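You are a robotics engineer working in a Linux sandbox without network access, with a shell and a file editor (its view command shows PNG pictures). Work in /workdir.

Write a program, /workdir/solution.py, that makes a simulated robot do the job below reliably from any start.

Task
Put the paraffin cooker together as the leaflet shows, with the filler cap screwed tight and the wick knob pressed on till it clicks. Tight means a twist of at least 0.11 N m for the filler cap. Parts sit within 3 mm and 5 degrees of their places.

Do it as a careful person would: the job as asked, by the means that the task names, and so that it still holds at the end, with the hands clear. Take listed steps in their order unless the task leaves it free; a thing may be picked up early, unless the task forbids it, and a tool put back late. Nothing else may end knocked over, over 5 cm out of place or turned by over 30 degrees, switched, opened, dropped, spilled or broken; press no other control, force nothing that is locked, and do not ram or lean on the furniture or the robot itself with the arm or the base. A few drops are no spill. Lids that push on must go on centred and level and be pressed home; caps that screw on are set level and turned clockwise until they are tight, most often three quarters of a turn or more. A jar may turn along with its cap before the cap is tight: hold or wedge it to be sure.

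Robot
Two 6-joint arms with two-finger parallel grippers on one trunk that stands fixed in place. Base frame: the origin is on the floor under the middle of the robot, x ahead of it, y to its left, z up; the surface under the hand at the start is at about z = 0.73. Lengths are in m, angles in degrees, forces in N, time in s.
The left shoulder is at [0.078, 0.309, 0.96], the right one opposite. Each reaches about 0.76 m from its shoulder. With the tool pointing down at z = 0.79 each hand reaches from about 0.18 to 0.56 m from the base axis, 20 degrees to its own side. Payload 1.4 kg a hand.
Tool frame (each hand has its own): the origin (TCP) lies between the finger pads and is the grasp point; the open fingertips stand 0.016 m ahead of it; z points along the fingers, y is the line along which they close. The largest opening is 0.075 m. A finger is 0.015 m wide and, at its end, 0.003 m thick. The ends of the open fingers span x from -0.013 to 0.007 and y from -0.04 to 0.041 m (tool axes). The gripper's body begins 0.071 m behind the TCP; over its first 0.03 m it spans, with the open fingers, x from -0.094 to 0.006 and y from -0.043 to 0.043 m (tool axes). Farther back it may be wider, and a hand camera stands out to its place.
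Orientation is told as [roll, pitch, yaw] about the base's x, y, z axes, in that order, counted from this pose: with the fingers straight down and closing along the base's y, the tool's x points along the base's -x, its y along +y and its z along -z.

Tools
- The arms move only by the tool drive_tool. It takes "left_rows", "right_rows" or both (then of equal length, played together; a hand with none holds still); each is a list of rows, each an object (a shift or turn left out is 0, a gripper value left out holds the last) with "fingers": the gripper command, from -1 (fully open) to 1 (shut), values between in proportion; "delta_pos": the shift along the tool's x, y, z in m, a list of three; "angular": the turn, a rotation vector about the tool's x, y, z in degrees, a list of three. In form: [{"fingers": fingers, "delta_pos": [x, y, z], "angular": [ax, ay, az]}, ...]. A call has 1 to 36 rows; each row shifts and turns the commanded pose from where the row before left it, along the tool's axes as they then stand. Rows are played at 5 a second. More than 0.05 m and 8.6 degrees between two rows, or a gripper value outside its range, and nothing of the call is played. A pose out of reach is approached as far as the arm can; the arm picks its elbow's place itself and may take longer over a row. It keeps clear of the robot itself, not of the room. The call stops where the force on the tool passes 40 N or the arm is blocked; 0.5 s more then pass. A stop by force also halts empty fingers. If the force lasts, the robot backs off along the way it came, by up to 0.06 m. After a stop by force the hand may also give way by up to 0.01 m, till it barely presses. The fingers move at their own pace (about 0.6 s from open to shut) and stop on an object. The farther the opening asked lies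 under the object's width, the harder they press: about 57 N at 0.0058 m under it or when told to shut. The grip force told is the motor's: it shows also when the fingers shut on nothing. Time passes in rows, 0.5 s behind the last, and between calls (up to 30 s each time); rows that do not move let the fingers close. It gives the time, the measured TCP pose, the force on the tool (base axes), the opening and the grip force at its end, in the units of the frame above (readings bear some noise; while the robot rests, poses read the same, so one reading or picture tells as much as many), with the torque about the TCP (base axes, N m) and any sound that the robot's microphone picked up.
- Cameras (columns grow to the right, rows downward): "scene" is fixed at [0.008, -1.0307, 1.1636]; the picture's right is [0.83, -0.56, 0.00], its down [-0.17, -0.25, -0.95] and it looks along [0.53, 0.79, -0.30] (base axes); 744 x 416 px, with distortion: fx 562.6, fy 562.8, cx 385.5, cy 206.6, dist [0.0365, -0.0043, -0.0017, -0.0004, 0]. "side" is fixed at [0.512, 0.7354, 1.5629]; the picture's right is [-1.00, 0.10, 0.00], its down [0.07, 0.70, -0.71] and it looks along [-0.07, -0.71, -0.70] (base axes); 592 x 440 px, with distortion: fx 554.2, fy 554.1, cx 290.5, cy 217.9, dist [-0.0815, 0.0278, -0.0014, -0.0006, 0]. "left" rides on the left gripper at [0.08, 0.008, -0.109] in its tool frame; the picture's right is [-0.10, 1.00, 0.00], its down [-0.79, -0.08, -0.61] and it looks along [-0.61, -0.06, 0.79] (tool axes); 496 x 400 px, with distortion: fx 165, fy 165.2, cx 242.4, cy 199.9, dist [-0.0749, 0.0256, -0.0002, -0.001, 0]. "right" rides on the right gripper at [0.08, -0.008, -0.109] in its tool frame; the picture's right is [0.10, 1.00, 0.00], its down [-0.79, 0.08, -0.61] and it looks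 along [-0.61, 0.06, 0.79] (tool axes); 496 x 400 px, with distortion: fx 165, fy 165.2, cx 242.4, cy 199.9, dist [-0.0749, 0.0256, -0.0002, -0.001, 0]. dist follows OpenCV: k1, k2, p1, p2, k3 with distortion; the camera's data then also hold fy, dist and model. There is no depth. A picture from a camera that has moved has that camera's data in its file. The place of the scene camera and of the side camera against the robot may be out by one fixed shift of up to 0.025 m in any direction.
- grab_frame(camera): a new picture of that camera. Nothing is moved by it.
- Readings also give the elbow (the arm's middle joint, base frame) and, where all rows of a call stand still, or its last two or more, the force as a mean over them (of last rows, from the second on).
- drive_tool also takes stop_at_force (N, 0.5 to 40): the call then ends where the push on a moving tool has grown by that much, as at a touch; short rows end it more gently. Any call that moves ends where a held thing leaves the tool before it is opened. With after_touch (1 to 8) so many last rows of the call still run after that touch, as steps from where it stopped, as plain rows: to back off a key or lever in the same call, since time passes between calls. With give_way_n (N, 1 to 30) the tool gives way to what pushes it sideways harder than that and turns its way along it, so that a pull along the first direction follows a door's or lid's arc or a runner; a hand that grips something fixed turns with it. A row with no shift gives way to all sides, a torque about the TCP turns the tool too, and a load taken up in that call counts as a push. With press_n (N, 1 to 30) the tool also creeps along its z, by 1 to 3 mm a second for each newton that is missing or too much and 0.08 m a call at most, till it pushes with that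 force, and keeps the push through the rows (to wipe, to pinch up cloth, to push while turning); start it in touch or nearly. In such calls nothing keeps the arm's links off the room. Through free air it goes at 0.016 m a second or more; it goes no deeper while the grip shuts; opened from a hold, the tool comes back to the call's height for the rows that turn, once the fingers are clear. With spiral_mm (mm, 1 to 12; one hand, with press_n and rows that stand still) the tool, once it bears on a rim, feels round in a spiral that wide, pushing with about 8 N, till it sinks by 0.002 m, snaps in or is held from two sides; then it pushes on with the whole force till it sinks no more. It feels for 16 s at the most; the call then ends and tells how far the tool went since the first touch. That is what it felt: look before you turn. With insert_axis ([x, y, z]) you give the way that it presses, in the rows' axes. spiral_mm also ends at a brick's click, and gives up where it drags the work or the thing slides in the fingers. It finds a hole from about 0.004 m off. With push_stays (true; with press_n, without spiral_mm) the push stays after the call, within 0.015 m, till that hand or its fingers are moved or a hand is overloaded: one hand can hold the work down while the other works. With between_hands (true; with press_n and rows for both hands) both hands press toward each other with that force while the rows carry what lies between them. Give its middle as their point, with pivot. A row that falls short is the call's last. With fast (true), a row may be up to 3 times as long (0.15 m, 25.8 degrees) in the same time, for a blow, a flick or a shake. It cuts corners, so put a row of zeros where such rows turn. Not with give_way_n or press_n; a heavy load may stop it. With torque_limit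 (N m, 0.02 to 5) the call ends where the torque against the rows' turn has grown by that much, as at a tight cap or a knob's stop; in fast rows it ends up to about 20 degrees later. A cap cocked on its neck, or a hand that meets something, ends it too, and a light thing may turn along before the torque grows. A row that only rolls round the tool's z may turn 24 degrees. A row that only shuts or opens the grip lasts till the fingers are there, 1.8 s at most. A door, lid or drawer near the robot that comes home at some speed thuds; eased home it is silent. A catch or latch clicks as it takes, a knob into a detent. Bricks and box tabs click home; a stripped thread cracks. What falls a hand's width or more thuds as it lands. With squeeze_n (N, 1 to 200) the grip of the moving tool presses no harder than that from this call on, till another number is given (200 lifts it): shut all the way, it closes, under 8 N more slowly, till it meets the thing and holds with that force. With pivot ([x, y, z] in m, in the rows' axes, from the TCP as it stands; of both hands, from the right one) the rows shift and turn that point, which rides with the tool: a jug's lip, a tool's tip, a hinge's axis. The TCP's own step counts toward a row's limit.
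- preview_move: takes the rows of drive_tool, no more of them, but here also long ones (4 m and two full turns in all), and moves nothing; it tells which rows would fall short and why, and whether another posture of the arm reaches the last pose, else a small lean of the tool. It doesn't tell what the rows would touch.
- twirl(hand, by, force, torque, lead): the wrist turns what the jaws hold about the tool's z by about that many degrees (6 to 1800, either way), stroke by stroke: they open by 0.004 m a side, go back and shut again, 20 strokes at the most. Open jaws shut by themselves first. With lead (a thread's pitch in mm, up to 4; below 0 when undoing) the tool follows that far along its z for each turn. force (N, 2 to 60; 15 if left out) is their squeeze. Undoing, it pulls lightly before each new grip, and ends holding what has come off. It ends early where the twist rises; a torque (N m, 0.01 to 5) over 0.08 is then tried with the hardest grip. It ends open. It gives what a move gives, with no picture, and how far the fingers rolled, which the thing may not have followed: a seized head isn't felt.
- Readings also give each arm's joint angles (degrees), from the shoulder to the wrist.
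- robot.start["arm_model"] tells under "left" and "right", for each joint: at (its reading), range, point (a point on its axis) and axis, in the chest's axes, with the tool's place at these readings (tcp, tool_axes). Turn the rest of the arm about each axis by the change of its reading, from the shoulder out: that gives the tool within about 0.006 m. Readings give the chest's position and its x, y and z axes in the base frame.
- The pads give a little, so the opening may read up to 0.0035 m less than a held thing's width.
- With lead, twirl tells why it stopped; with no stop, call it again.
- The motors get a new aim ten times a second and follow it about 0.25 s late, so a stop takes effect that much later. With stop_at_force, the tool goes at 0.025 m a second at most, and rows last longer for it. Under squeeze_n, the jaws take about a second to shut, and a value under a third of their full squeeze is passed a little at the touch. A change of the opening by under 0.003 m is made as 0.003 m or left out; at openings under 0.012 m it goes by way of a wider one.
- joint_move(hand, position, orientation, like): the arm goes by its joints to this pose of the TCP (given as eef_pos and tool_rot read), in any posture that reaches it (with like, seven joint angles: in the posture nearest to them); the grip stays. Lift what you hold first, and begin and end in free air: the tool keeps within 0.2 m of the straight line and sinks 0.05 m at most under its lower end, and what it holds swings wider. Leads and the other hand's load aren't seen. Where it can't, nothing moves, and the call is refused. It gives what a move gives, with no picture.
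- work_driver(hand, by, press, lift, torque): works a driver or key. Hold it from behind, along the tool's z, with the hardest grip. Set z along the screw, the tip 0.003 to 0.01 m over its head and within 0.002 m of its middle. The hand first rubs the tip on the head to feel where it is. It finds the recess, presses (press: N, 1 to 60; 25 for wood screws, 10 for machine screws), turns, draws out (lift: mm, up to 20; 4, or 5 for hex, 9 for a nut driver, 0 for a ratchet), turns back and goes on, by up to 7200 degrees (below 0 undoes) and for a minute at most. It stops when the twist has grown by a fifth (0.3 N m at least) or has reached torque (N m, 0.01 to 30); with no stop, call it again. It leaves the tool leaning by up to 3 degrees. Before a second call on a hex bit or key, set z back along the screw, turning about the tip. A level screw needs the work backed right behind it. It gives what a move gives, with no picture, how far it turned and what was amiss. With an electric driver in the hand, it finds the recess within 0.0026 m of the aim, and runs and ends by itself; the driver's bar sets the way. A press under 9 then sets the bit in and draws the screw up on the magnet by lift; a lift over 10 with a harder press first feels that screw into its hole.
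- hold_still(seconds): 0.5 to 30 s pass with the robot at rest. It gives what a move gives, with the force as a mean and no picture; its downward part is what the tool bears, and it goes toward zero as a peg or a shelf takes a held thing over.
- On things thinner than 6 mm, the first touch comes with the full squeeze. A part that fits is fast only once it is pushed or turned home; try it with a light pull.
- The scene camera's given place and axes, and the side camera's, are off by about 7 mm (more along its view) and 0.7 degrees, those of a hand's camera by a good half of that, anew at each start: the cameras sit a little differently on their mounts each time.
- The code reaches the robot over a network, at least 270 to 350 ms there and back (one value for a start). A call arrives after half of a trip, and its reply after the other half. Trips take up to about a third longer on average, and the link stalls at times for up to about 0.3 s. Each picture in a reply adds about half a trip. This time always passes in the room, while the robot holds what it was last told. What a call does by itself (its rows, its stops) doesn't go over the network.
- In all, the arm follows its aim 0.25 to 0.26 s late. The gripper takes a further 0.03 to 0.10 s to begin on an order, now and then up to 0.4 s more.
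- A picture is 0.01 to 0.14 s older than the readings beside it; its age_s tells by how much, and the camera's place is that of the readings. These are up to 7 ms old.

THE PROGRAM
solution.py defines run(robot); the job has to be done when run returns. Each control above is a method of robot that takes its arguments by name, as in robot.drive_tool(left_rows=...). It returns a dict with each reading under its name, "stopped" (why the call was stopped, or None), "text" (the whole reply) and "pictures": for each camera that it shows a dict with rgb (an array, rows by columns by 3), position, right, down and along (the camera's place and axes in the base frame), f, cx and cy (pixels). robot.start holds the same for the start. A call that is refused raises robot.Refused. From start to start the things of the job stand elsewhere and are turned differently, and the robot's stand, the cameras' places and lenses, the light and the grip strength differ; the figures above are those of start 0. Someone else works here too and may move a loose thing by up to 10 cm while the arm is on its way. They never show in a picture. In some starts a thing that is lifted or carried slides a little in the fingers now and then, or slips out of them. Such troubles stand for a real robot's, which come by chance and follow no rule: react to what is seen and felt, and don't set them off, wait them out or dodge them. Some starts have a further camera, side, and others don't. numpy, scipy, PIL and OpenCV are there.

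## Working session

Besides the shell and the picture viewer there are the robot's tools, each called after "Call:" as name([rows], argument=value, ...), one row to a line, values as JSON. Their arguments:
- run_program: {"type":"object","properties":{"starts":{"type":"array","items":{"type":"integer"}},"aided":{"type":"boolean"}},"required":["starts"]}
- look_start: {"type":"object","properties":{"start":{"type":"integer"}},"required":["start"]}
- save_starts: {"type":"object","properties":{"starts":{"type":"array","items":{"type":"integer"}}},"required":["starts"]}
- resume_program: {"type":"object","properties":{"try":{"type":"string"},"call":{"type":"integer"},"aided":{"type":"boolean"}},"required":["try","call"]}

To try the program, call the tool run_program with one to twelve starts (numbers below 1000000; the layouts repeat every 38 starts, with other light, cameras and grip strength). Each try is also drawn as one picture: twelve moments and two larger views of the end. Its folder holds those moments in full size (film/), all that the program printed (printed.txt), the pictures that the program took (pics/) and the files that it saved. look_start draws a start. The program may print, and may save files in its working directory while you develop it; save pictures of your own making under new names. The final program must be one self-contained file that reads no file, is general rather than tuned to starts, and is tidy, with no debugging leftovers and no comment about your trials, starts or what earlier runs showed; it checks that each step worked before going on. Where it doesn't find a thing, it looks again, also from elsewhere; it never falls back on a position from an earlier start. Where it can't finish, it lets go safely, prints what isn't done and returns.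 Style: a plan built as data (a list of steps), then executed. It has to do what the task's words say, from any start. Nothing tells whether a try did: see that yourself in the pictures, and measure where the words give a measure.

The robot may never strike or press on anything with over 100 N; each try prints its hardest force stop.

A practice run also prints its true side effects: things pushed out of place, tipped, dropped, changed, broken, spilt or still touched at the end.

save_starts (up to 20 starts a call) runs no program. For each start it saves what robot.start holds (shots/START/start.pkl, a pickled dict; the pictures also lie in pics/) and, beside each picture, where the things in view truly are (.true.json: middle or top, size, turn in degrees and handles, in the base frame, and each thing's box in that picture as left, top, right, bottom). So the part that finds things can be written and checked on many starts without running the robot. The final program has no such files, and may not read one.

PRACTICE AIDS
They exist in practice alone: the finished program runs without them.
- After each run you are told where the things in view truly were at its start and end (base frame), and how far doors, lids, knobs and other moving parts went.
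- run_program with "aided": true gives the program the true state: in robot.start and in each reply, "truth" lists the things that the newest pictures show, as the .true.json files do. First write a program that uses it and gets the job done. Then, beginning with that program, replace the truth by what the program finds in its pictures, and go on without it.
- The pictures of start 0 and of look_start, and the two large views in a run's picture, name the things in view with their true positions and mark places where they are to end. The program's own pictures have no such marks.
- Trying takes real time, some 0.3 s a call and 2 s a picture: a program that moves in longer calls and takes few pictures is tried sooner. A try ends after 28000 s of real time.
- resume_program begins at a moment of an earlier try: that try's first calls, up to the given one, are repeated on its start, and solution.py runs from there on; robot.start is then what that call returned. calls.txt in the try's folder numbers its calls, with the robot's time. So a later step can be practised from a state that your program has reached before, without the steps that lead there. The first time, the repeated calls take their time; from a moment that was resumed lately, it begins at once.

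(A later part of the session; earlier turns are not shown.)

```bash
cd /workdir; cat src/devlog.py; cat brief.sh sec.sh
```

```text
import pickle, time, sys, traceback
np.set_printoptions(precision=1, suppress=True, linewidth=200)
OUT = open('out.txt', 'w', buffering=1); SHOTS = []; CALLS = [0]; STATE = {'t': 0, 'truth': {}}; T0 = time.time()
def log(*a): print(f'[{CALLS[0]}]', *a, file=OUT)
def _wrap(cls, name, after=None, before=None):
    f = getattr(cls, name)
    def g(self, *a, **k):
        if before: before(self, *a, **k)
        r = f(self, *a, **k)
        if after: after(self, r, *a, **k)
        return r
    setattr(cls, name, g)
class Counted:
    def __init__(s, r): s._r = r; s.start = r.start; s.Refused = r.Refused; s.last = r.start
    def __getattr__(s, n):
        f = getattr(s._r, n)
        def g(*a, **k):
            if n != 'preview_move': flush()
            if CALLS[0] > STATE.get('most', 1500): raise SystemError('too many calls')
            CALLS[0] += 1; r = f(*a, **k); s.last = r
            if 'time' in r: STATE['t'] = r['time']
            if r.get('truth') and n == 'grab_frame': STATE['truth'] = r['truth']
            odd = [l for l in r['text'].split('\n') if not (l.startswith(('left_', 'right_', 'chest', 'time')) or 'joints allow' in l)]
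            odd = [l for l in odd if not l.startswith('stops so far')]
            if odd and n != 'grab_frame': log('   SAYS', ' | '.join(odd)[:300])
            return r
        return g
def short(t): return t.name.split()[0][:5] if 'tube' in t.name else t.name.replace('leg ', 'leg').split()[-1][:5]
def _shot(self, shot, hand):
    SHOTS.append(dict(n=CALLS[0], hand=hand.name, shot=shot, fits=[], truth=STATE['truth']))
def flush(final=False):
    job = STATE.get('job')
    if job and SHOTS and 'shot' in SHOTS[-1]:
        e = SHOTS[-1]; sh = e.pop('shot'); p = sh.picture
        e.update(png=cv2.imencode('.png', p.rgb.astype('u1'))[1], focal=p.focal, centre=p.centre, dist=p.dist, told=p.told, cam=sh.camera, reading=sh.reading, opening=sh.arm.opening, eye=sh.arm.eye,
                 things={t.name: t.world for t in job.tracker.known()}, errors=sh.arm.errors.copy())
        if e['fits'] and len(e['fits']) < 20: log('   look', e['n'], e['hand'], ' '.join(e['fits']))
def _meas(self, fit, shot, thing, slack=None):
    if SHOTS and 'shot' in SHOTS[-1] and fit.count >= 10:
        SHOTS[-1]['fits'].append(f"{short(thing)}{'~' if slack is not None else ''}:{fit.count}/{fit.quality:.2f}/{fit.surprise:.1f}")
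_wrap(Scene, 'shoot', after=_shot)
_wrap(Scene, '__init__', after=lambda s, r, *a: STATE.update(job=s))
_wrap(Tracker, 'measure', after=_meas)
def rel(job, part, at=None):
    T = inverse(job.tank.world) @ part.world
    return f"{(T[:3,3]-(0 if at is None else at))/MM} tilt {T[:2,2]/DEG} yaw {heading(T)/DEG:.0f}"
def true_of(t):
    c = [x for x in STATE['truth'] if x['name'] == {'tank': 'cooker tank'}.get(t.name, 'cooker leg' if t.kind is LEG else t.name)]
    return min(c, key=lambda x: np.linalg.norm(t.place[:2] - x['centre'][:2])) if c and t.pose is not None else None
def errs(job, *things):
    o = []
    for t in things or job.tracker.known():
        x = true_of(t)
        if x: o.append(f"{short(t)}{np.round(np.r_[t.place[:2] - x['centre'][:2], t.place[2] - x['foot_top_z'][0]] / MM).astype(int).tolist()}".replace(' ', '') + (f"/{wrap(heading(t.world) / DEG - x['yaw'] - 90, 90):.0f}" if t.kind.keyed else '') + (f"T{x['tilt']}" if x['tilt'] else ''))
    return ' '.join(o)
def feel(h): return f"lag {h.lag / MM} F {h.force} Mz {h.moment[2]:.2f} open {h.opening / MM:.1f}"
def held(h): return (rel(STATE['job'], h.held) if h.held and STATE['job'].tank.pose is not None else f'z {h.tool[2, 3] / MM - 730:.1f}') + ' ' + feel(h)
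def stamp(): return f"t {STATE['t']:.0f} real {time.time() - T0:.0f}"
def arms(job): return ' | '.join(f"{h.errors[:6] / DEG} {h.errors[6:9] / MM} {h.errors[9:12] / DEG} {h.errors[16:19] / MM}" for h in job.hands)
_wrap(Scene, 'take_stock', after=lambda s, r: log('STOCK', stamp(), errs(s), 'missing', [t.name for t in s.tracker.things if t.lost], '\n   ', arms(s)))
_wrap(Scene, 'look_for', before=lambda s, t: log('LOOK FOR', t.name), after=lambda s, r, t: log('found', t.place, errs(s, t)))
_wrap(Job, 'carry_out', before=lambda s, step: log('==', step.action, step.name, stamp()))
_wrap(Handling, 'take', before=lambda s, p, w: log(' take', p.name, w.hand.name, f'lean {w.lean / DEG:.0f} yaw {w.yaw / DEG:.0f} cost {w.cost:.1f}'),
      after=lambda s, r, p, w: log(' taken', p.pose[:3, 3] / MM, feel(w.hand), errs(s, p)))
_wrap(Handling, 'set_down', before=lambda s, h, seat: log(' set_down', seat.base and seat.base.name, seat.at / MM))
_wrap(Handling, 'let_go', before=lambda s, h, seat: log(' let_go', held(h)))
_wrap(Handling, 'tipping_plan', after=lambda s, r, p, *a: log(' tip', p.name, p.place / MM, f'tilt {tilt_of(p.world) / DEG:.0f} to', r and (f'{tilt_of(r[0].landing) / DEG:.0f} at {r[1].at / MM}'), errs(s, p), stamp()))
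_wrap(Handling, 'rake_plan', after=lambda s, r, p, seat: r and log(' rake', p.name, p.place / MM, 'to', r[0] / MM, r[1].name, f'lean {np.arccos(-r[4][2, 2]) / DEG:.0f}'))
_wrap(Handling, 'rake', after=lambda s, r, p, *a: log(' raked', p.place / MM, errs(s, p)))
_wrap(Handling, 'shove', before=lambda s, p, shift, h, T: log(' shove', p.name, shift / MM, h.name, f'lean {np.arccos(-T[2, 2]) / DEG:.0f} yaw {heading(T) / DEG:.0f}'))
_wrap(Hand, 'slide', after=lambda h, r, *a, **k: STATE.get('dragging') and log('   slide', r, h.tool[:3, 3] / MM, feel(h)))
def pose_of(p): return f"{np.round(apply(p.world, p.kind.middle) / MM - [0, 0, 730])} t{tilt_of(p.world) / DEG:.0f} h{heading(p.world) / DEG:.0f}"
def true_pose(p):
    x = true_of(p)
    return x and f"true {np.round(np.array(x['centre']) / MM - [0, 0, 730])} t{x['tilt']}"
_wrap(Scene, 'weigh', after=lambda s, r, p, *a: STATE.setdefault('w', []).append(f'{r[0]:.2f}/{tilt_of(p.world) / DEG:.0f}'))
_wrap(Scene, 'inspect', after=lambda s, r, p, *a: log(' inspect', p.name, r, *STATE.pop('w', []), pose_of(p), true_pose(p)))
_wrap(Hand, 'lower', after=lambda h, r, T: r or log('   lower', r, held(h)))
_wrap(Hand, 'touch_down', after=lambda h, r, *a: r or log('   touch', held(h)))
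_wrap(Handling, 'caught_on_rim', after=lambda s, r, h, seat: log('   rim', held(h)))
def _put(s, r, part, step):
    flush(); x = true_of(part); k = true_of(s.tank)
    if x and k: log(' TRUE', part.name, np.round(rot_z(-(k['yaw'] + 90) * DEG)[:2, :2] @ np.subtract(x['centre'][:2], k['centre'][:2]) / MM), round(x['foot_top_z'][0] / MM - 730), 'tilt', x['tilt'], 'yaw', x['yaw'] - k['yaw'], errs(s, s.tank))
_wrap(Job, 'heights_seen', after=lambda s, r, *a: log('   seen', np.round(r, 2).tolist()))
_wrap(Job, 'offset_seen', after=lambda s, r, h, p: log('   offset', (p.place - s.top.place) / MM))
_wrap(Job, 'put_in', after=_put)
_wrap(Job, 'click', after=_put)
_wrap(Job, 'screw', after=_put)
_wrap(Hand, 'play', after=lambda h, r, *a, **k: STATE.get('twisting') and log('   twist', r, f'yaw {heading(h.tool) / DEG:.0f}', feel(h)))
_tw = Job.twist_cap
def _twist(*a):
    STATE['twisting'] = True; r = _tw(*a); STATE['twisting'] = False; return r
Job.twist_cap = staticmethod(_twist)
_print = print
def print(*a, **k):
    if 'file' not in k: log('PRINT', *a)
    _print(*a, **k)
def dump():
    flush(); pickle.dump(SHOTS, open('shots.pkl', 'wb'))
_run = run
def run(robot):
    try:
        _run(Counted(robot))
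    except Exception:
        log(traceback.format_exc()); _print(traceback.format_exc()[-600:])
    log('END', stamp()); dump()
#!/bin/bash
# brief.sh run [from to] : the story of a run
./sec.sh $1 ${2:-0} ${3:-99999} 400 | grep -E "==|DROP|inspect|take |tip |PRINT|FAILED|TRUE|rake|Error|LOOK" | sed 's/; trying again//; s/PRINT [a-z]* [a-z 0-9]*: /!! /; s/ t [0-9]* real [0-9]*//; s/\.\([] ]\)/\1/g; s/filler //g; s/flame //g; s/wick //g; s/burner //g' | grep -v "tip .* to None" | awk '{k=$0; sub(/^\[[0-9]*\]/,"",k); if (k!=p) print; p=k}' | cut -c1-${4:-135}
#!/bin/bash
# sec.sh run from to [width] : log lines with call numbers in a range, compressed
awk -v a=$2 -v b=$3 '{n=substr($1,2)+0} n>=a && n<=b' runs/$1/out.txt | sed 's/the force on the tool changed by as much as was asked.*/FORCE/; s/; the commanded pose is now the measured one//; s/  */ /g; s/\[ /[/g' | cut -c1-${4:-170}
```

```bash
cd /workdir; cat src/work.py
```

```text
# --------------------------------------------------------------------------- handling parts

LEANS = np.array([0, 10, 20, 28, 35, 42, 48, 54, 62, 70]) * DEG
BACK_LEANS = np.array([-10, -20, -28]) * DEG
TIPPING_LEANS = np.arange(-84, 87, 5) * DEG
ROLLS = np.outer([15, 30, 60, 90], [-1, 1]).ravel() * DEG
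YAWS = np.arange(24) * 15 * DEG
HOVER, SHORT_OF = 0.012, 0.006
NEAR_EDGE = 0.28
# Where a part is tried round its seat: mm along and across the hand's heading. Pressed on a rim,
# a part slides away from the wrist, so it is rather aimed short.
PROBES = [(-1, 0), (-2.5, 0), (0.3, 0), (-1, -1), (-1, 1), (-4, 0), (1.5, 0), (-2.5, -1.5), (-2.5, 1.5)]


class Seat:
    """A place for a part on the thing `base`, or on the table; in mm.

    The part's foot clears everything at `over`, meets the seat's rim at `mouth` and ends at `floor`.
    It may have any of the headings `turns`. A seat `guides` the part to its middle, or leaves it play.
    """

    def __init__(self, base, at, over=0, mouth=0, floor=0, turns=YAWS, guides=True):
        self.base, self.at, self.turns = base, np.array([*at, 0]) * MM, turns
        self.guides = guides and base is not None
        self.over, self.mouth, self.floor = over * MM, mouth * MM, floor * MM
        self.rise = self.over + HOVER - self.floor

    def frame(self, height):
        return (on_table(0, 0) if self.base is None else self.base.world) @ frame(self.at + height * UP)

    def height(self, hand):
        """How high the foot of the part in a hand is."""
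        return apply(inverse(self.frame(0)), hand.foot[:3, 3])[2]

    def offset(self, hand):
        """How far the foot of the part in a hand is off the middle."""
        return (hand.foot[:3, 3] - self.frame(0)[:3, 3]) * [1, 1, 0]

    def has(self, hand):
        """Whether the part in a hand is in."""
        return (self.height(hand) < max(self.floor + 0.0035, self.mouth - 0.01)
                and (self.base is None or np.linalg.norm(self.offset(hand)) < 0.009))


class Way:
    """Which hand takes an upright part, and how. It is let go in the frame `landing` and stays in `rest`."""

    landing = rest = np.eye(4)

    def __init__(self, hand, grip, lean, yaw, cost=0.0):
        self.hand, self.grip, self.lean, self.yaw, self.cost = hand, grip, lean, yaw, cost

    def tool(self, part):
        return self.grip.tool(part.place, self.yaw + (heading(part.world) if part.kind.keyed else 0), self.lean)

    def clearing(self, kind, T):
        """The shift that takes the open fingers off a part that has the frame T."""
        return (kind.height - self.grip.tip + HOVER) * UP


class Tipping(Way):
    """How a hand takes a fallen part that has the frame T, to set it down with the frame `landing`.

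    `taking` is the tool's frame for that; the hold is made shallower where the fingertips would meet the table.
    """

    def __init__(self, hand, grip, lean, T, taking, landing, rest):
        super().__init__(hand, grip, lean, 0)
        self.landing, self.rest, self.held = landing, rest, inverse(taking) @ T
        for part in (T, on_table(0, 0) @ landing):
            tool = part @ inverse(self.held)
            low = apply(tool, FINGERTIP)[:, 2].min() - abs(tool[2, 1]) * (grip.opening / 2 + 0.003)
            self.held = inverse(shifted(tool, max(TABLE + 0.0025 - low, 0) * UP)) @ part

    def tool(self, part):
        return part.world @ inverse(self.held)

    def clearing(self, kind, T):
        if self.grip.offset.any():
            return T[:3, 2] * np.sign(self.grip.tip - kind.middle[2]) * 0.035
        return (apply(T, kind.balls[:, :3])[:, 2].max() - apply(T @ inverse(self.held), FINGERTIP)[:, 2].min() + HOVER) * UP


def fingertips_on(point, yaw, lean):
    """The tool's frame that sets the shut fingers' lowest edge on a point."""
    R = attitude(yaw, lean)
    corners = FINGERTIP @ R.T
    over = corners[:, 2] - corners[:, 2].min()
    lowest = np.average(corners - over[:, None] * UP, 0, np.exp(-over / 0.003))
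    return frame(point - lowest, R)


def raking(kind, foot, toward, R, held):
    """The tool's frame, with axes R, that puts the end of a held leg against the back of a part."""
    axis, rim = R @ held[:3, 2], 2 * kind.bulk[0, 5]
    touch = foot - (kind.radius + LEG.radius) * toward + rim * UP
    return frame(touch - axis * (rim - 0.006) / axis[2] - R @ held[:3, 3], R)


class Handling(Scene):
    """Taking parts and setting them down."""

    def __init__(self, robot, parts):
        super().__init__(robot, parts)
        self.setbacks = collections.Counter()

    # ----- choosing

    def ways(self, part, seat, start=None):
        """The ways of taking a part, from `start` if that is given, to a seat; the easiest first."""
        kind, found = part.kind, []
        for hand in self.hands:
            room = self.room(hand, part, parked=True)
            for grip in kind.grips:
                yaws, load = YAWS[::6] if grip.square else YAWS, hand.bare(grip.opening)
                for lean in LEANS if seat.base else (*BACK_LEANS, *LEANS):
                    def strains(T, rise):
                        turn = heading(T) if kind.keyed else 0
                        return np.array([hand.strain(room, rising(grip.tool(T[:3, 3], turn + yaw, lean), rise), load)
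                                         for yaw in yaws])

                    total = strains(part.world if start is None else start, kind.height - grip.tip + HOVER)
                    if np.isfinite(total).any():
                        setting = strains(seat.frame(seat.floor), seat.rise)
                        total += np.resize(setting.reshape(-1, len(yaws) // 4 if kind.keyed else 1).min(0), len(yaws))
                        cost = total.min() + 1.5 * (lean - 0.15) ** 2 + (0, 1.5, np.inf)[self.setbacks[part, hand, lean]]
                        found.append(Way(hand, grip, lean, yaws[total.argmin()], cost))
        return sorted((way for way in found if np.isfinite(way.cost)), key=lambda way: way.cost)

    def free_seats(self, part, near, lying=False):
        """Where a part can stand for a while; open places near a point come first."""
        if part.kind is LEG and not lying:
            seats = [Seat(self.rack, at, *IN_RACK) for at in RACK_HOLES]
            seats += [Seat(self.tank, at, *IN_SOCKET) for at in SOCKETS]
            return sorted((seat for seat in seats if not self.is_taken(seat, part)),
                          key=lambda seat: (seat.base is self.tank, np.linalg.norm(seat.frame(0)[:3, 3] - near)))
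        room, places = Room(self.placed(part)), []
        for x, y in np.mgrid[WORKTOP[0]:WORKTOP[1]:0.03, WORKTOP[2]:WORKTOP[3]:0.03].reshape(2, -1).T:
            gap = self.room_round(room, part, (x, y, TABLE)) if (self.table @ (x, y, 1)).max() < 0 else 0
            if gap > 0.025:
                places.append((np.hypot(x - near[0], y - near[1]) - 1.5 * min(gap, 0.08), x, y))
        return [Seat(None, (x / MM, y / MM)) for _, x, y in sorted(places)]

    def is_taken(self, seat, but=None):
        return any(leg is not but and leg.parent is seat.base and np.linalg.norm((leg.pose[:3, 3] - seat.at)[:2]) < 0.01
                   for leg in self.legs)

    @staticmethod
    def room_round(room, part, foot):
        """How far a part standing here keeps from everything else."""
        outline = np.array(ring(part.kind.radius, 0.012, 0, 16) + ring(0.6 * part.kind.radius, 0.012, 0))
        return room.clearance(outline + np.r_[foot, 0], table=False)

    # ----- taking

    def take(self, part, way):
        hand, grip = way.hand, way.grip
        self.setbacks[part, hand, way.lean] += 1
        self.park(self.other(hand))
        hand.jaws(grip.opening)
        self.go(hand, shifted(way.tool(part), way.clearing(part.kind, part.world)))
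        self.look(hand, part)
        hand.glide(shifted(way.tool(part), way.clearing(part.kind, part.world)))
        if not hand.lower(way.tool(part)):
            raise Trouble(f'the fingers met something on the way down to the {part.name}')
        self.look(hand, part)
        hand.glide(way.tool(part))
        hand.jaws(0.0)
        if not grip.holds(hand.opening):
            hand.jaws(grip.opening)
            self.tracker.loosen(part, NUDGED)
            if sum(self.setbacks.values()) > 1:
                self.doubt(part)
            raise Trouble(f'the fingers missed the {part.name}')
        lift = HOVER + 0.025 * (not part.lies and part.place[2] > TABLE + 0.004)
        self.tracker.reparent(part, hand)
        hand.held, hand.way, part.fell = part, way, part.lies
        self.setbacks.clear()
        self.doubted.clear()
        self.centre_in_hand(hand, spread_of(0.4, 0.3, 0.7, 0.7))
        hand.glide(shifted(hand.tool, lift * UP), step=0.005)

    def centre_in_hand(self, hand, spread):
        """The held part may have shifted, but the fingers keep it in their middle."""
        part = hand.held
        back = inverse(part.pose)
        pinch, across = apply(back, PINCH), back[:3, 1]
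        self.tracker.loosen(part, spread, pinch)
        self.tracker.loosen_along(part, across * 0.002)
        axis = pinch[2] * UP
        row = np.zeros(len(self.tracker.cov))
        row[part.slots] = np.r_[across, np.cross(axis, across)]
        self.tracker.constrain(row, -apply(part.pose, axis)[1] - hand.way.grip.offset[1], 0.0005)

    # ----- setting down

    def aim_at(self, hand, seat):
        """A function that gives the tool's frame for each height of the held part over a seat."""
        def aim(turn):
            return lambda height: turned(seat.frame(height), turn) @ hand.way.landing @ inverse(hand.held.pose)

        room, load = self.room(hand, parked=True), hand.bare(hand.way.grip.release)
        aims = [aim(turn) for turn in seat.turns[::6 if hand.held.kind.keyed and seat.base else 1]]
        strains = [hand.strain(room, rising(aim(seat.floor), seat.rise), load, 0) for aim in aims]
        if not np.isfinite(min(strains)):
            raise NoWay(f'the {hand.name} hand cannot bring the {hand.held.name} there')
        return aims[np.argmin(strains)]

    def set_down(self, hand, seat):
        part, base, aim = hand.held, [seat.base] if seat.base else [], self.aim_at(hand, seat)
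        self.park(self.other(hand))
        self.go(hand, aim(seat.over + HOVER))
        self.tracker.loosen(part, spread_of(0.3, 0.3, 0.4, 0.2))
        self.look(hand, *base, part)
        if part.kind is TOP and base:
            self.hover(hand, seat)
            self.find_sockets(hand)
        aim = self.hover(hand, seat)
        hand.heard = ''
        for off in PROBES if seat.guides else [(0, 0)] * 3:
            hand.lower(aim(seat.mouth + 0.005))
            self.look(hand, *base)
            self.feed(hand, seat, aim, rot_z(heading(hand.tool)) @ np.r_[off, 0] * MM)
            if seat.has(hand):
                return self.let_go(hand, seat)
            if base:
                self.caught_on_rim(hand, seat)
            hand.glide(shifted(hand.tool, max(seat.mouth + 0.016 - seat.height(hand), 0.004) * UP), step=0.005)
            self.look(hand, *base, part)
        hand.glide(aim(seat.over + HOVER), step=0.005)
        raise Trouble(f'the {part.name} does not go into its place')

    def hover(self, hand, seat):
        """Holds the part level over its seat; gives the aim for it."""
        aim = self.aim_at(hand, seat)
        if span(hand.tool, aim(seat.over + HOVER))[1] > 10 * DEG:
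            self.go(hand, aim(seat.over + HOVER))
        hand.glide(aim(seat.over + HOVER))
        return aim

    @staticmethod
    def feed(hand, seat, aim, off):
        """Lowers the part into its seat, taking out on the way what the joints' friction adds sideways."""
        trim = off
        for height in seat.mouth + np.array([4, 3, 2, 1]) * MM if seat.base else ():
            hand.slide(hand.reading_for(shifted(aim(height), trim)), 0.002)
            trim = trim + np.clip(0.7 * (off - seat.offset(hand)), -0.0008, 0.0008)
        if not seat.guides:
            hand.touch_down(shifted(aim(seat.floor - 0.005 * (seat.base is None)), trim))
            return
        give = min(0.0035 / hand.tool[2, 2] ** 2, 0.007)
        if hand.touch_down(shifted(aim(seat.mouth - 0.0035 - give), trim), give):
            trim = trim + np.clip(seat.offset(hand) - off, -0.003, 0.003)
            hand.touch_down(shifted(aim(seat.floor - 0.005), trim), 0.007)

    def caught_on_rim(self, hand, seat):
        """A part that meets its seat's rim too soon is lower, and so farther from the camera, than was thought."""
        part, gap = hand.held, seat.mouth - seat.height(hand)
        self.centre_in_hand(hand, spread_of(0.5, 0.5, 1, 0.5))
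        self.tracker.loosen_along(part, unit(apply(inverse(part.pose), hand.eye[:3, 3])) * 0.003)
        if -0.005 < gap < -0.001:
            self.tracker.constrain((self.tracker.sensitivity(part) - self.tracker.sensitivity(seat.base))[2], gap, 0.0005)
        self.tracker.loosen(seat.base, spread_of(0.5, 0, 0, 0.3))

    def let_go(self, hand, seat):
        part, way, foot = hand.held, hand.way, hand.foot
        clearing = way.clearing(part.kind, part.world) + 0.003 * UP
        if seat.base is not None:
            self.tracker.loosen(seat.base, spread_of(0.7, 0, 0, 0.5))
        hand.slide(hand.reading)
        hand.jaws(way.grip.release)
        hand.held = None
        if seat.base is None:
            self.tracker.put(part, None, on_table(*foot[:2, 3], heading(foot)) @ way.rest, ON_TABLE)
        else:
            turn = heading(inverse(seat.base.world) @ foot)
            self.tracker.put(part, seat.base, frame(seat.at + seat.floor * UP, rot_z(turn)), spread_of(0.5, 0.7, 0.5, 1))
        hand.glide(shifted(hand.tool, clearing), step=0.006)

    def find_sockets(self, hand):
        """The other hand looks under the held top to see how its sockets stand."""
        part, other = hand.held, self.other(hand)
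        other.jaws(WIDEST)
        room, views = self.room(other), []
        for far, bearing, aside, lean in itertools.product((0.21, 0.25, 0.3), YAWS, (-0.6, 0, 0.6), (62, 72)):
            R = attitude(bearing + aside, lean * DEG)
            T = frame(part.place - far * rot_z(bearing)[:, 0] + 0.008 * UP - R @ other.eye[:3, 3], R)
            cost = other.strain(room, [T], other.load, 8) + 8 * far + 0.5 * abs(aside) + span(other.tool, T)[0]
            views += [(cost, T)] if np.isfinite(cost) else []
        looks = 0
        for _, T in sorted(views, key=lambda view: view[0]):
            try:
                self.go(other, T)
            except NoWay:
                continue
            shot, looks = self.look(other, self.tank), looks + 1
            if self.find_heading(part, TOP_SOCKETS, [shot], 90) > 0.2:
                part.kind = TOP_ASIDE
                good = self.follow(shot, part).good
                part.kind = TOP
                if good:
                    return self.park(other)
            if looks == 4:
                break
        raise Trouble("the top's sockets are not to be seen")

    # ----- fallen parts

    def tippings(self, part, T, rest, rolls=(0,)):
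        """The ways of taking a fallen part with the frame T so as to leave it tilted by `rest`; the easiest first.

        The fingers close across its axis: on a level line, or on one rolled about the axis.
        """
        kind, falls, tilt, found = part.kind, part.kind.falls, tilt_of(T), []
        tipped = rest < tilt - 30 * DEG
        bearings = YAWS[::2] if np.sin(tilt) < 0.2 else [np.arctan2(T[1, 2], T[0, 2])]
        frames = [frame(T[:3, 3], rot_z(bearing) @ rot_y(tilt)) for bearing in bearings]
        if falls.reversible:
            frames.append(kind.reversed(frames[0]))
        rooms = {hand: self.room(hand, part, parked=True, extra=[(T, kind)]) for hand in self.hands}
        for grip, sense, lean, spare, roll in itertools.product(
                falls.grips, (1, -1), TIPPING_LEANS, {0, falls.spare * tipped * (rest < 2)}, rolls):
            last_lean = lean + sense * (tilt - rest - spare)
            if max(abs(lean) * np.cos(roll), abs(last_lean) * tipped * (0.7 if kind is LEG else 1)) > 57 * DEG:
                continue
            R = rot_y(-tilt) @ attitude(np.pi * (sense < 0), lean)
            hold = frame(grip.tip * UP + R @ (grip.offset - PINCH), R)
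            for lying, (hand, room) in itertools.product(frames, rooms.items()):
                rolled = turned(lying, roll)
                landing = kind.resting(rest + spare) @ inverse(rolled if tipped else lying) @ T
                way = Tipping(hand, grip, lean, T, rolled @ hold, landing, kind.resting(rest))
                tool = T @ inverse(way.held)
                if not roll or span(tool, rolled @ hold)[0] < 0.007:
                    way.cost = (hand.strain(room, [tool, shifted(tool, way.clearing(kind, T))], hand.bare(grip.opening), 1)
                                + (lean - 0.1) ** 2 + (last_lean - 0.1) ** 2 + 0.4 * bool(spare) + abs(roll)
                                + 0.2 * falls.grips.index(grip)
                                + 1.5 * self.setbacks[part, hand, lean])
                    found.append(way)
        return sorted((way for way in found if np.isfinite(way.cost)), key=lambda way: way.cost)

    def tipping_seats(self, part, rest, goal):
        """Where a fallen part may be left tilted by `rest`."""
        seats = self.free_seats(part, part.place * [0, 0.8, 1] + [0.45, 0, 0], rest > 0)
        if part.kind is LEG and not rest:
            return [seat for seat in seats if seat.base is self.rack] + [goal]
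        return seats[:60:3]

    def landings(self, part, way, seats):
        """The strain, seat and heading for each place at which a part that is held this way can be left."""
        hand, setting = way.hand, way.landing @ inverse(way.held)
        room, bare = self.room(hand, part, parked=True), hand.bare(way.grip.release)
        laden = hand.laden(way.grip.release, part.kind, way.held)
        for seat, turn in itertools.product(seats, YAWS[::2]):
            poses = rising(turned(seat.frame(seat.floor), turn) @ setting, seat.rise)
            strain = hand.strain(room, poses, bare if seat.base else laden, 3)
            if np.isfinite(strain):
                yield strain, seat, turn

    def tipping_plan(self, part, rest, rolls, goal):
        """A way to take a fallen part and a seat to leave it on, tilted by `rest`, from where it can go on; or None."""
        seats, plans = self.tipping_seats(part, rest, goal), []
        for way in self.tippings(part, part.world, rest, rolls)[:40]:
            plans += [(way.cost + strain + (seat is not goal), way, seat, turn)
                      for strain, seat, turn in self.landings(part, way, seats)]
            if len({plan[1] for plan in plans}) == 4:
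                break
        onward = {less: self.tipping_seats(part, less, goal)[:5] for less in part.kind.falls.lesser(rest)}
        tried = set()
        for _, way, seat, turn in sorted(plans, key=lambda plan: plan[0]):
            if not rest:
                return way, seat
            if (seat, turn) not in tried and len(tried) < 120:
                tried.add((seat, turn))
                T = turned(seat.frame(0), turn) @ way.rest
                if any(any(self.landings(part, after, onward[less])) for less in onward
                       for after in self.tippings(part, T, less)[:8] if after.cost < 5):
                    return way, Seat(None, seat.at[:2] / MM, turns=[turn])
        return None

    def righting_move(self, part, goal):
        """A way and a seat that turn a fallen part toward upright, or else lay it where there is room for that."""
        tilt = min(part.kind.falls.tilts, key=lambda tilt: abs(tilt - tilt_of(part.world)))
        plans = []
        for rolls, rest in itertools.product(([0], ROLLS), (*part.kind.falls.lesser(tilt), tilt)):
            plans += filter(None, [self.tipping_plan(part, rest, rolls, goal)])
            if plans and plans[-1][0].cost < 5:
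                break
        return min(plans, key=lambda plan: plan[0].cost, default=None)

    # ----- going by stages

    def fetch(self, part, seat):
        """Takes a part so that it can be brought to its seat; first it is freed, stood up or moved nearer if need be."""
        for _ in range(7):
            move = self.righting_move(part, seat) if part.lies else self.upright_move(part, seat)
            if move is None:
                self.dislodge(part, seat)
            else:
                way, stage = move
                self.take(part, way)
                if stage is seat:
                    return
                self.set_down(way.hand, stage)
            if part.fell and part.parent is None and not self.inspect(part):
                raise Moved(f'the {part.name} did not stay where it was left')
        raise Trouble(f'no hand can bring the {part.name} to its place')

    def upright_move(self, part, seat):
        """A way to take a part to its seat, or else to a place from which that can be done; or None."""
        for way in self.ways(part, seat)[:1]:
            return way, seat
        middle = (part.place + seat.frame(0)[:3, 3]) / 2
        for stage in self.free_seats(part, middle * [0.8, 1, 1])[:12]:
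            first = self.ways(part, stage)
            if first and self.ways(part, seat, stage.frame(stage.floor)):
                return first[0], stage
        return None

    def dislodge(self, part, seat):
        """Moves a part that no hand can take where it is."""
        plan = None if part.lies else self.rake_plan(part, seat)
        if plan is not None:
            return self.rake(part, *plan)
        plan = self.shove_plan(part, seat)
        if plan is None:
            self.doubt(part)
            raise Trouble(f'the {part.name} is out of reach')
        self.shove(part, *plan)

    def shifts(self, part, seat, bearings):
        """Straight, free moves that bring a part to where a hand could take it; the best first."""
        things, T, found = Room(self.placed(part)), part.world, []
        balls = np.c_[apply(T, part.kind.balls[:, :3]), part.kind.balls[:, 3]]
        least = min(things.clearance(balls, table=False) - 0.002, 0.008)
        for bearing in bearings:
            for far in np.arange(0.02, 0.17, 0.02):
                shift = far * rot_z(bearing)[:, 0]
                if things.clearance(balls + np.r_[shift, 0], table=False) < least or part.place[0] + shift[0] < NEAR_EDGE:
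                    break
                goal = shifted(T, shift)
                ways = self.tippings(part, goal, tilt_of(T)) if part.lies else self.ways(part, seat, goal)
                if ways:
                    found.append((ways[0].cost + 20 * far, shift))
                    if ways[0].cost < (2.5 if part.lies else 4.5):
                        break
        return [shift for _, shift in sorted(found, key=lambda entry: entry[0])]

    def shove_plan(self, part, seat):
        """A shift for a part, a hand to push it and the tool's frame for that, just short of the part; or None.

        A lying part is pushed along its axis if that can be done, since it would roll on otherwise.
        """
        T = part.world
        itself, point = Room([(T, part.kind)]), np.r_[apply(T, part.kind.middle)[:2], TABLE + 0.005]
        for turns in (YAWS[::12], YAWS[::2]) if part.lies else (YAWS[::2],):
            for shift in self.shifts(part, seat, heading(T) + turns):
                plans = []
                for hand in self.hands:
                    room, load = self.room(hand, part, parked=True), hand.bare(0)
                    for yaw, lean in itertools.product(np.arctan2(shift[1], shift[0]) + YAWS[::3], LEANS[::2]):
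                        for back in np.arange(0.01, 0.1, 0.003):
                            start = shifted(fingertips_on(point, yaw, lean), -back * unit(shift))
                            if itself.clearance(np.c_[apply(start, load[:, :3]), load[:, 3]], table=False) > SHORT_OF:
                                break
                        poses = [shifted(start, by) for by in (2 * part.kind.size * UP, 0, shift / 2, 1.2 * shift)]
                        plans.append((hand.strain(room, poses, load, 2) + 200 * back + lean, shift, hand, start))
                cost, *plan = min(plans, key=lambda plan: plan[0])
                if np.isfinite(cost):
                    return plan
        return None

    def shove(self, part, shift, hand, start):
        """Pushes a part over the table with shut fingers."""
        start, height = inverse(part.world) @ start, 2 * part.kind.size * UP
        self.park(self.other(hand))
        hand.jaws(0.0)
        self.go(hand, shifted(part.world @ start, height))
        self.look(hand)
        if not hand.lower(part.world @ start):
            raise Trouble(f'the fingers met something beside the {part.name}')
        hand.slide(hand.reading_for(shifted(part.world @ start, shift + SHORT_OF * unit(shift))), 0.004)
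        self.tracker.put(part, None, shifted(part.world, shift), ON_TABLE)
        part.fell = True
        hand.glide(shifted(part.world @ start, height), step=0.006)

    def rake_plan(self, part, seat):
        """A goal for the part, a leg with its hole and the way to take it, and the hand's attitude for raking; or None."""
        holes = {leg: Seat(self.rack, leg.pose[:2, 3] / MM, *IN_RACK) for leg in self.legs if leg.parent is self.rack}
        takes = [(leg, way) for leg in holes for way in self.ways(leg, holes[leg]) if way.lean > 25 * DEG]
        for shift in self.shifts(part, seat, np.arange(105, 256, 15) * DEG)[:10]:
            goal, plans = part.place + shift, []
            for leg, way in takes:
                hand, held = way.hand, inverse(way.grip.tool(np.zeros(3), 0, way.lean))
                room, load = self.room(hand, part, leg, parked=True), hand.laden(way.grip.width, LEG, held)
                outward = np.arctan2(*(part.place - hand.base)[1::-1])
                for aside, slant in itertools.product(np.arange(-40, 41, 10) * DEG, np.array([10, 20, 30]) * DEG):
                    R = attitude(outward + aside, way.lean + slant)
                    poses = [raking(part.kind, foot, unit(goal - part.place), R, held) for foot in
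                             np.linspace(part.place - 0.012 * unit(goal - part.place), goal, 4)]
                    cost = hand.strain(room, [*poses, *rising(poses[0], part.kind.height + HOVER)], load, 3)
                    if np.isfinite(cost) and hand.sees(poses[0], part.place):
                        plans.append((cost + way.cost + 2 * slant, goal, leg, holes[leg], way, R))
            if plans:
                return min(plans, key=lambda plan: plan[0])[1:]
        return None

    def rake(self, part, goal, leg, hole, way, R):
        """Draws a part within reach, stroke by stroke, with a leg that then goes back into the rack."""
        hand, height = way.hand, (part.kind.height + HOVER) * UP

        def behind(gap):
            toward = unit(goal - part.place)
            return raking(part.kind, part.place - gap * toward, toward, R, leg.pose)

        self.take(leg, way)
        self.go(hand, shifted(behind(0.012), height))
        self.look(hand, leg)
        if not hand.lower(behind(0.012)):
            raise Trouble(f'the leg met something on the way down to the {part.name}')
        for _ in range(8):
            self.look(hand, part, leg)
            left = goal - part.place
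            stroke = min(np.linalg.norm(left), 0.03)
            if stroke < 0.012:
                break
            hand.glide(behind(0.005), step=0.005)
            hand.slide(hand.reading_for(behind(-stroke)), 0.004)
            hand.slide(hand.reading_for(behind(0.005 - stroke)), 0.004)
            self.tracker.put(part, None, shifted(part.world, stroke * unit(left)), ON_TABLE)
        hand.glide(shifted(hand.tool, height), step=0.006)
        self.set_down(hand, hole)
```

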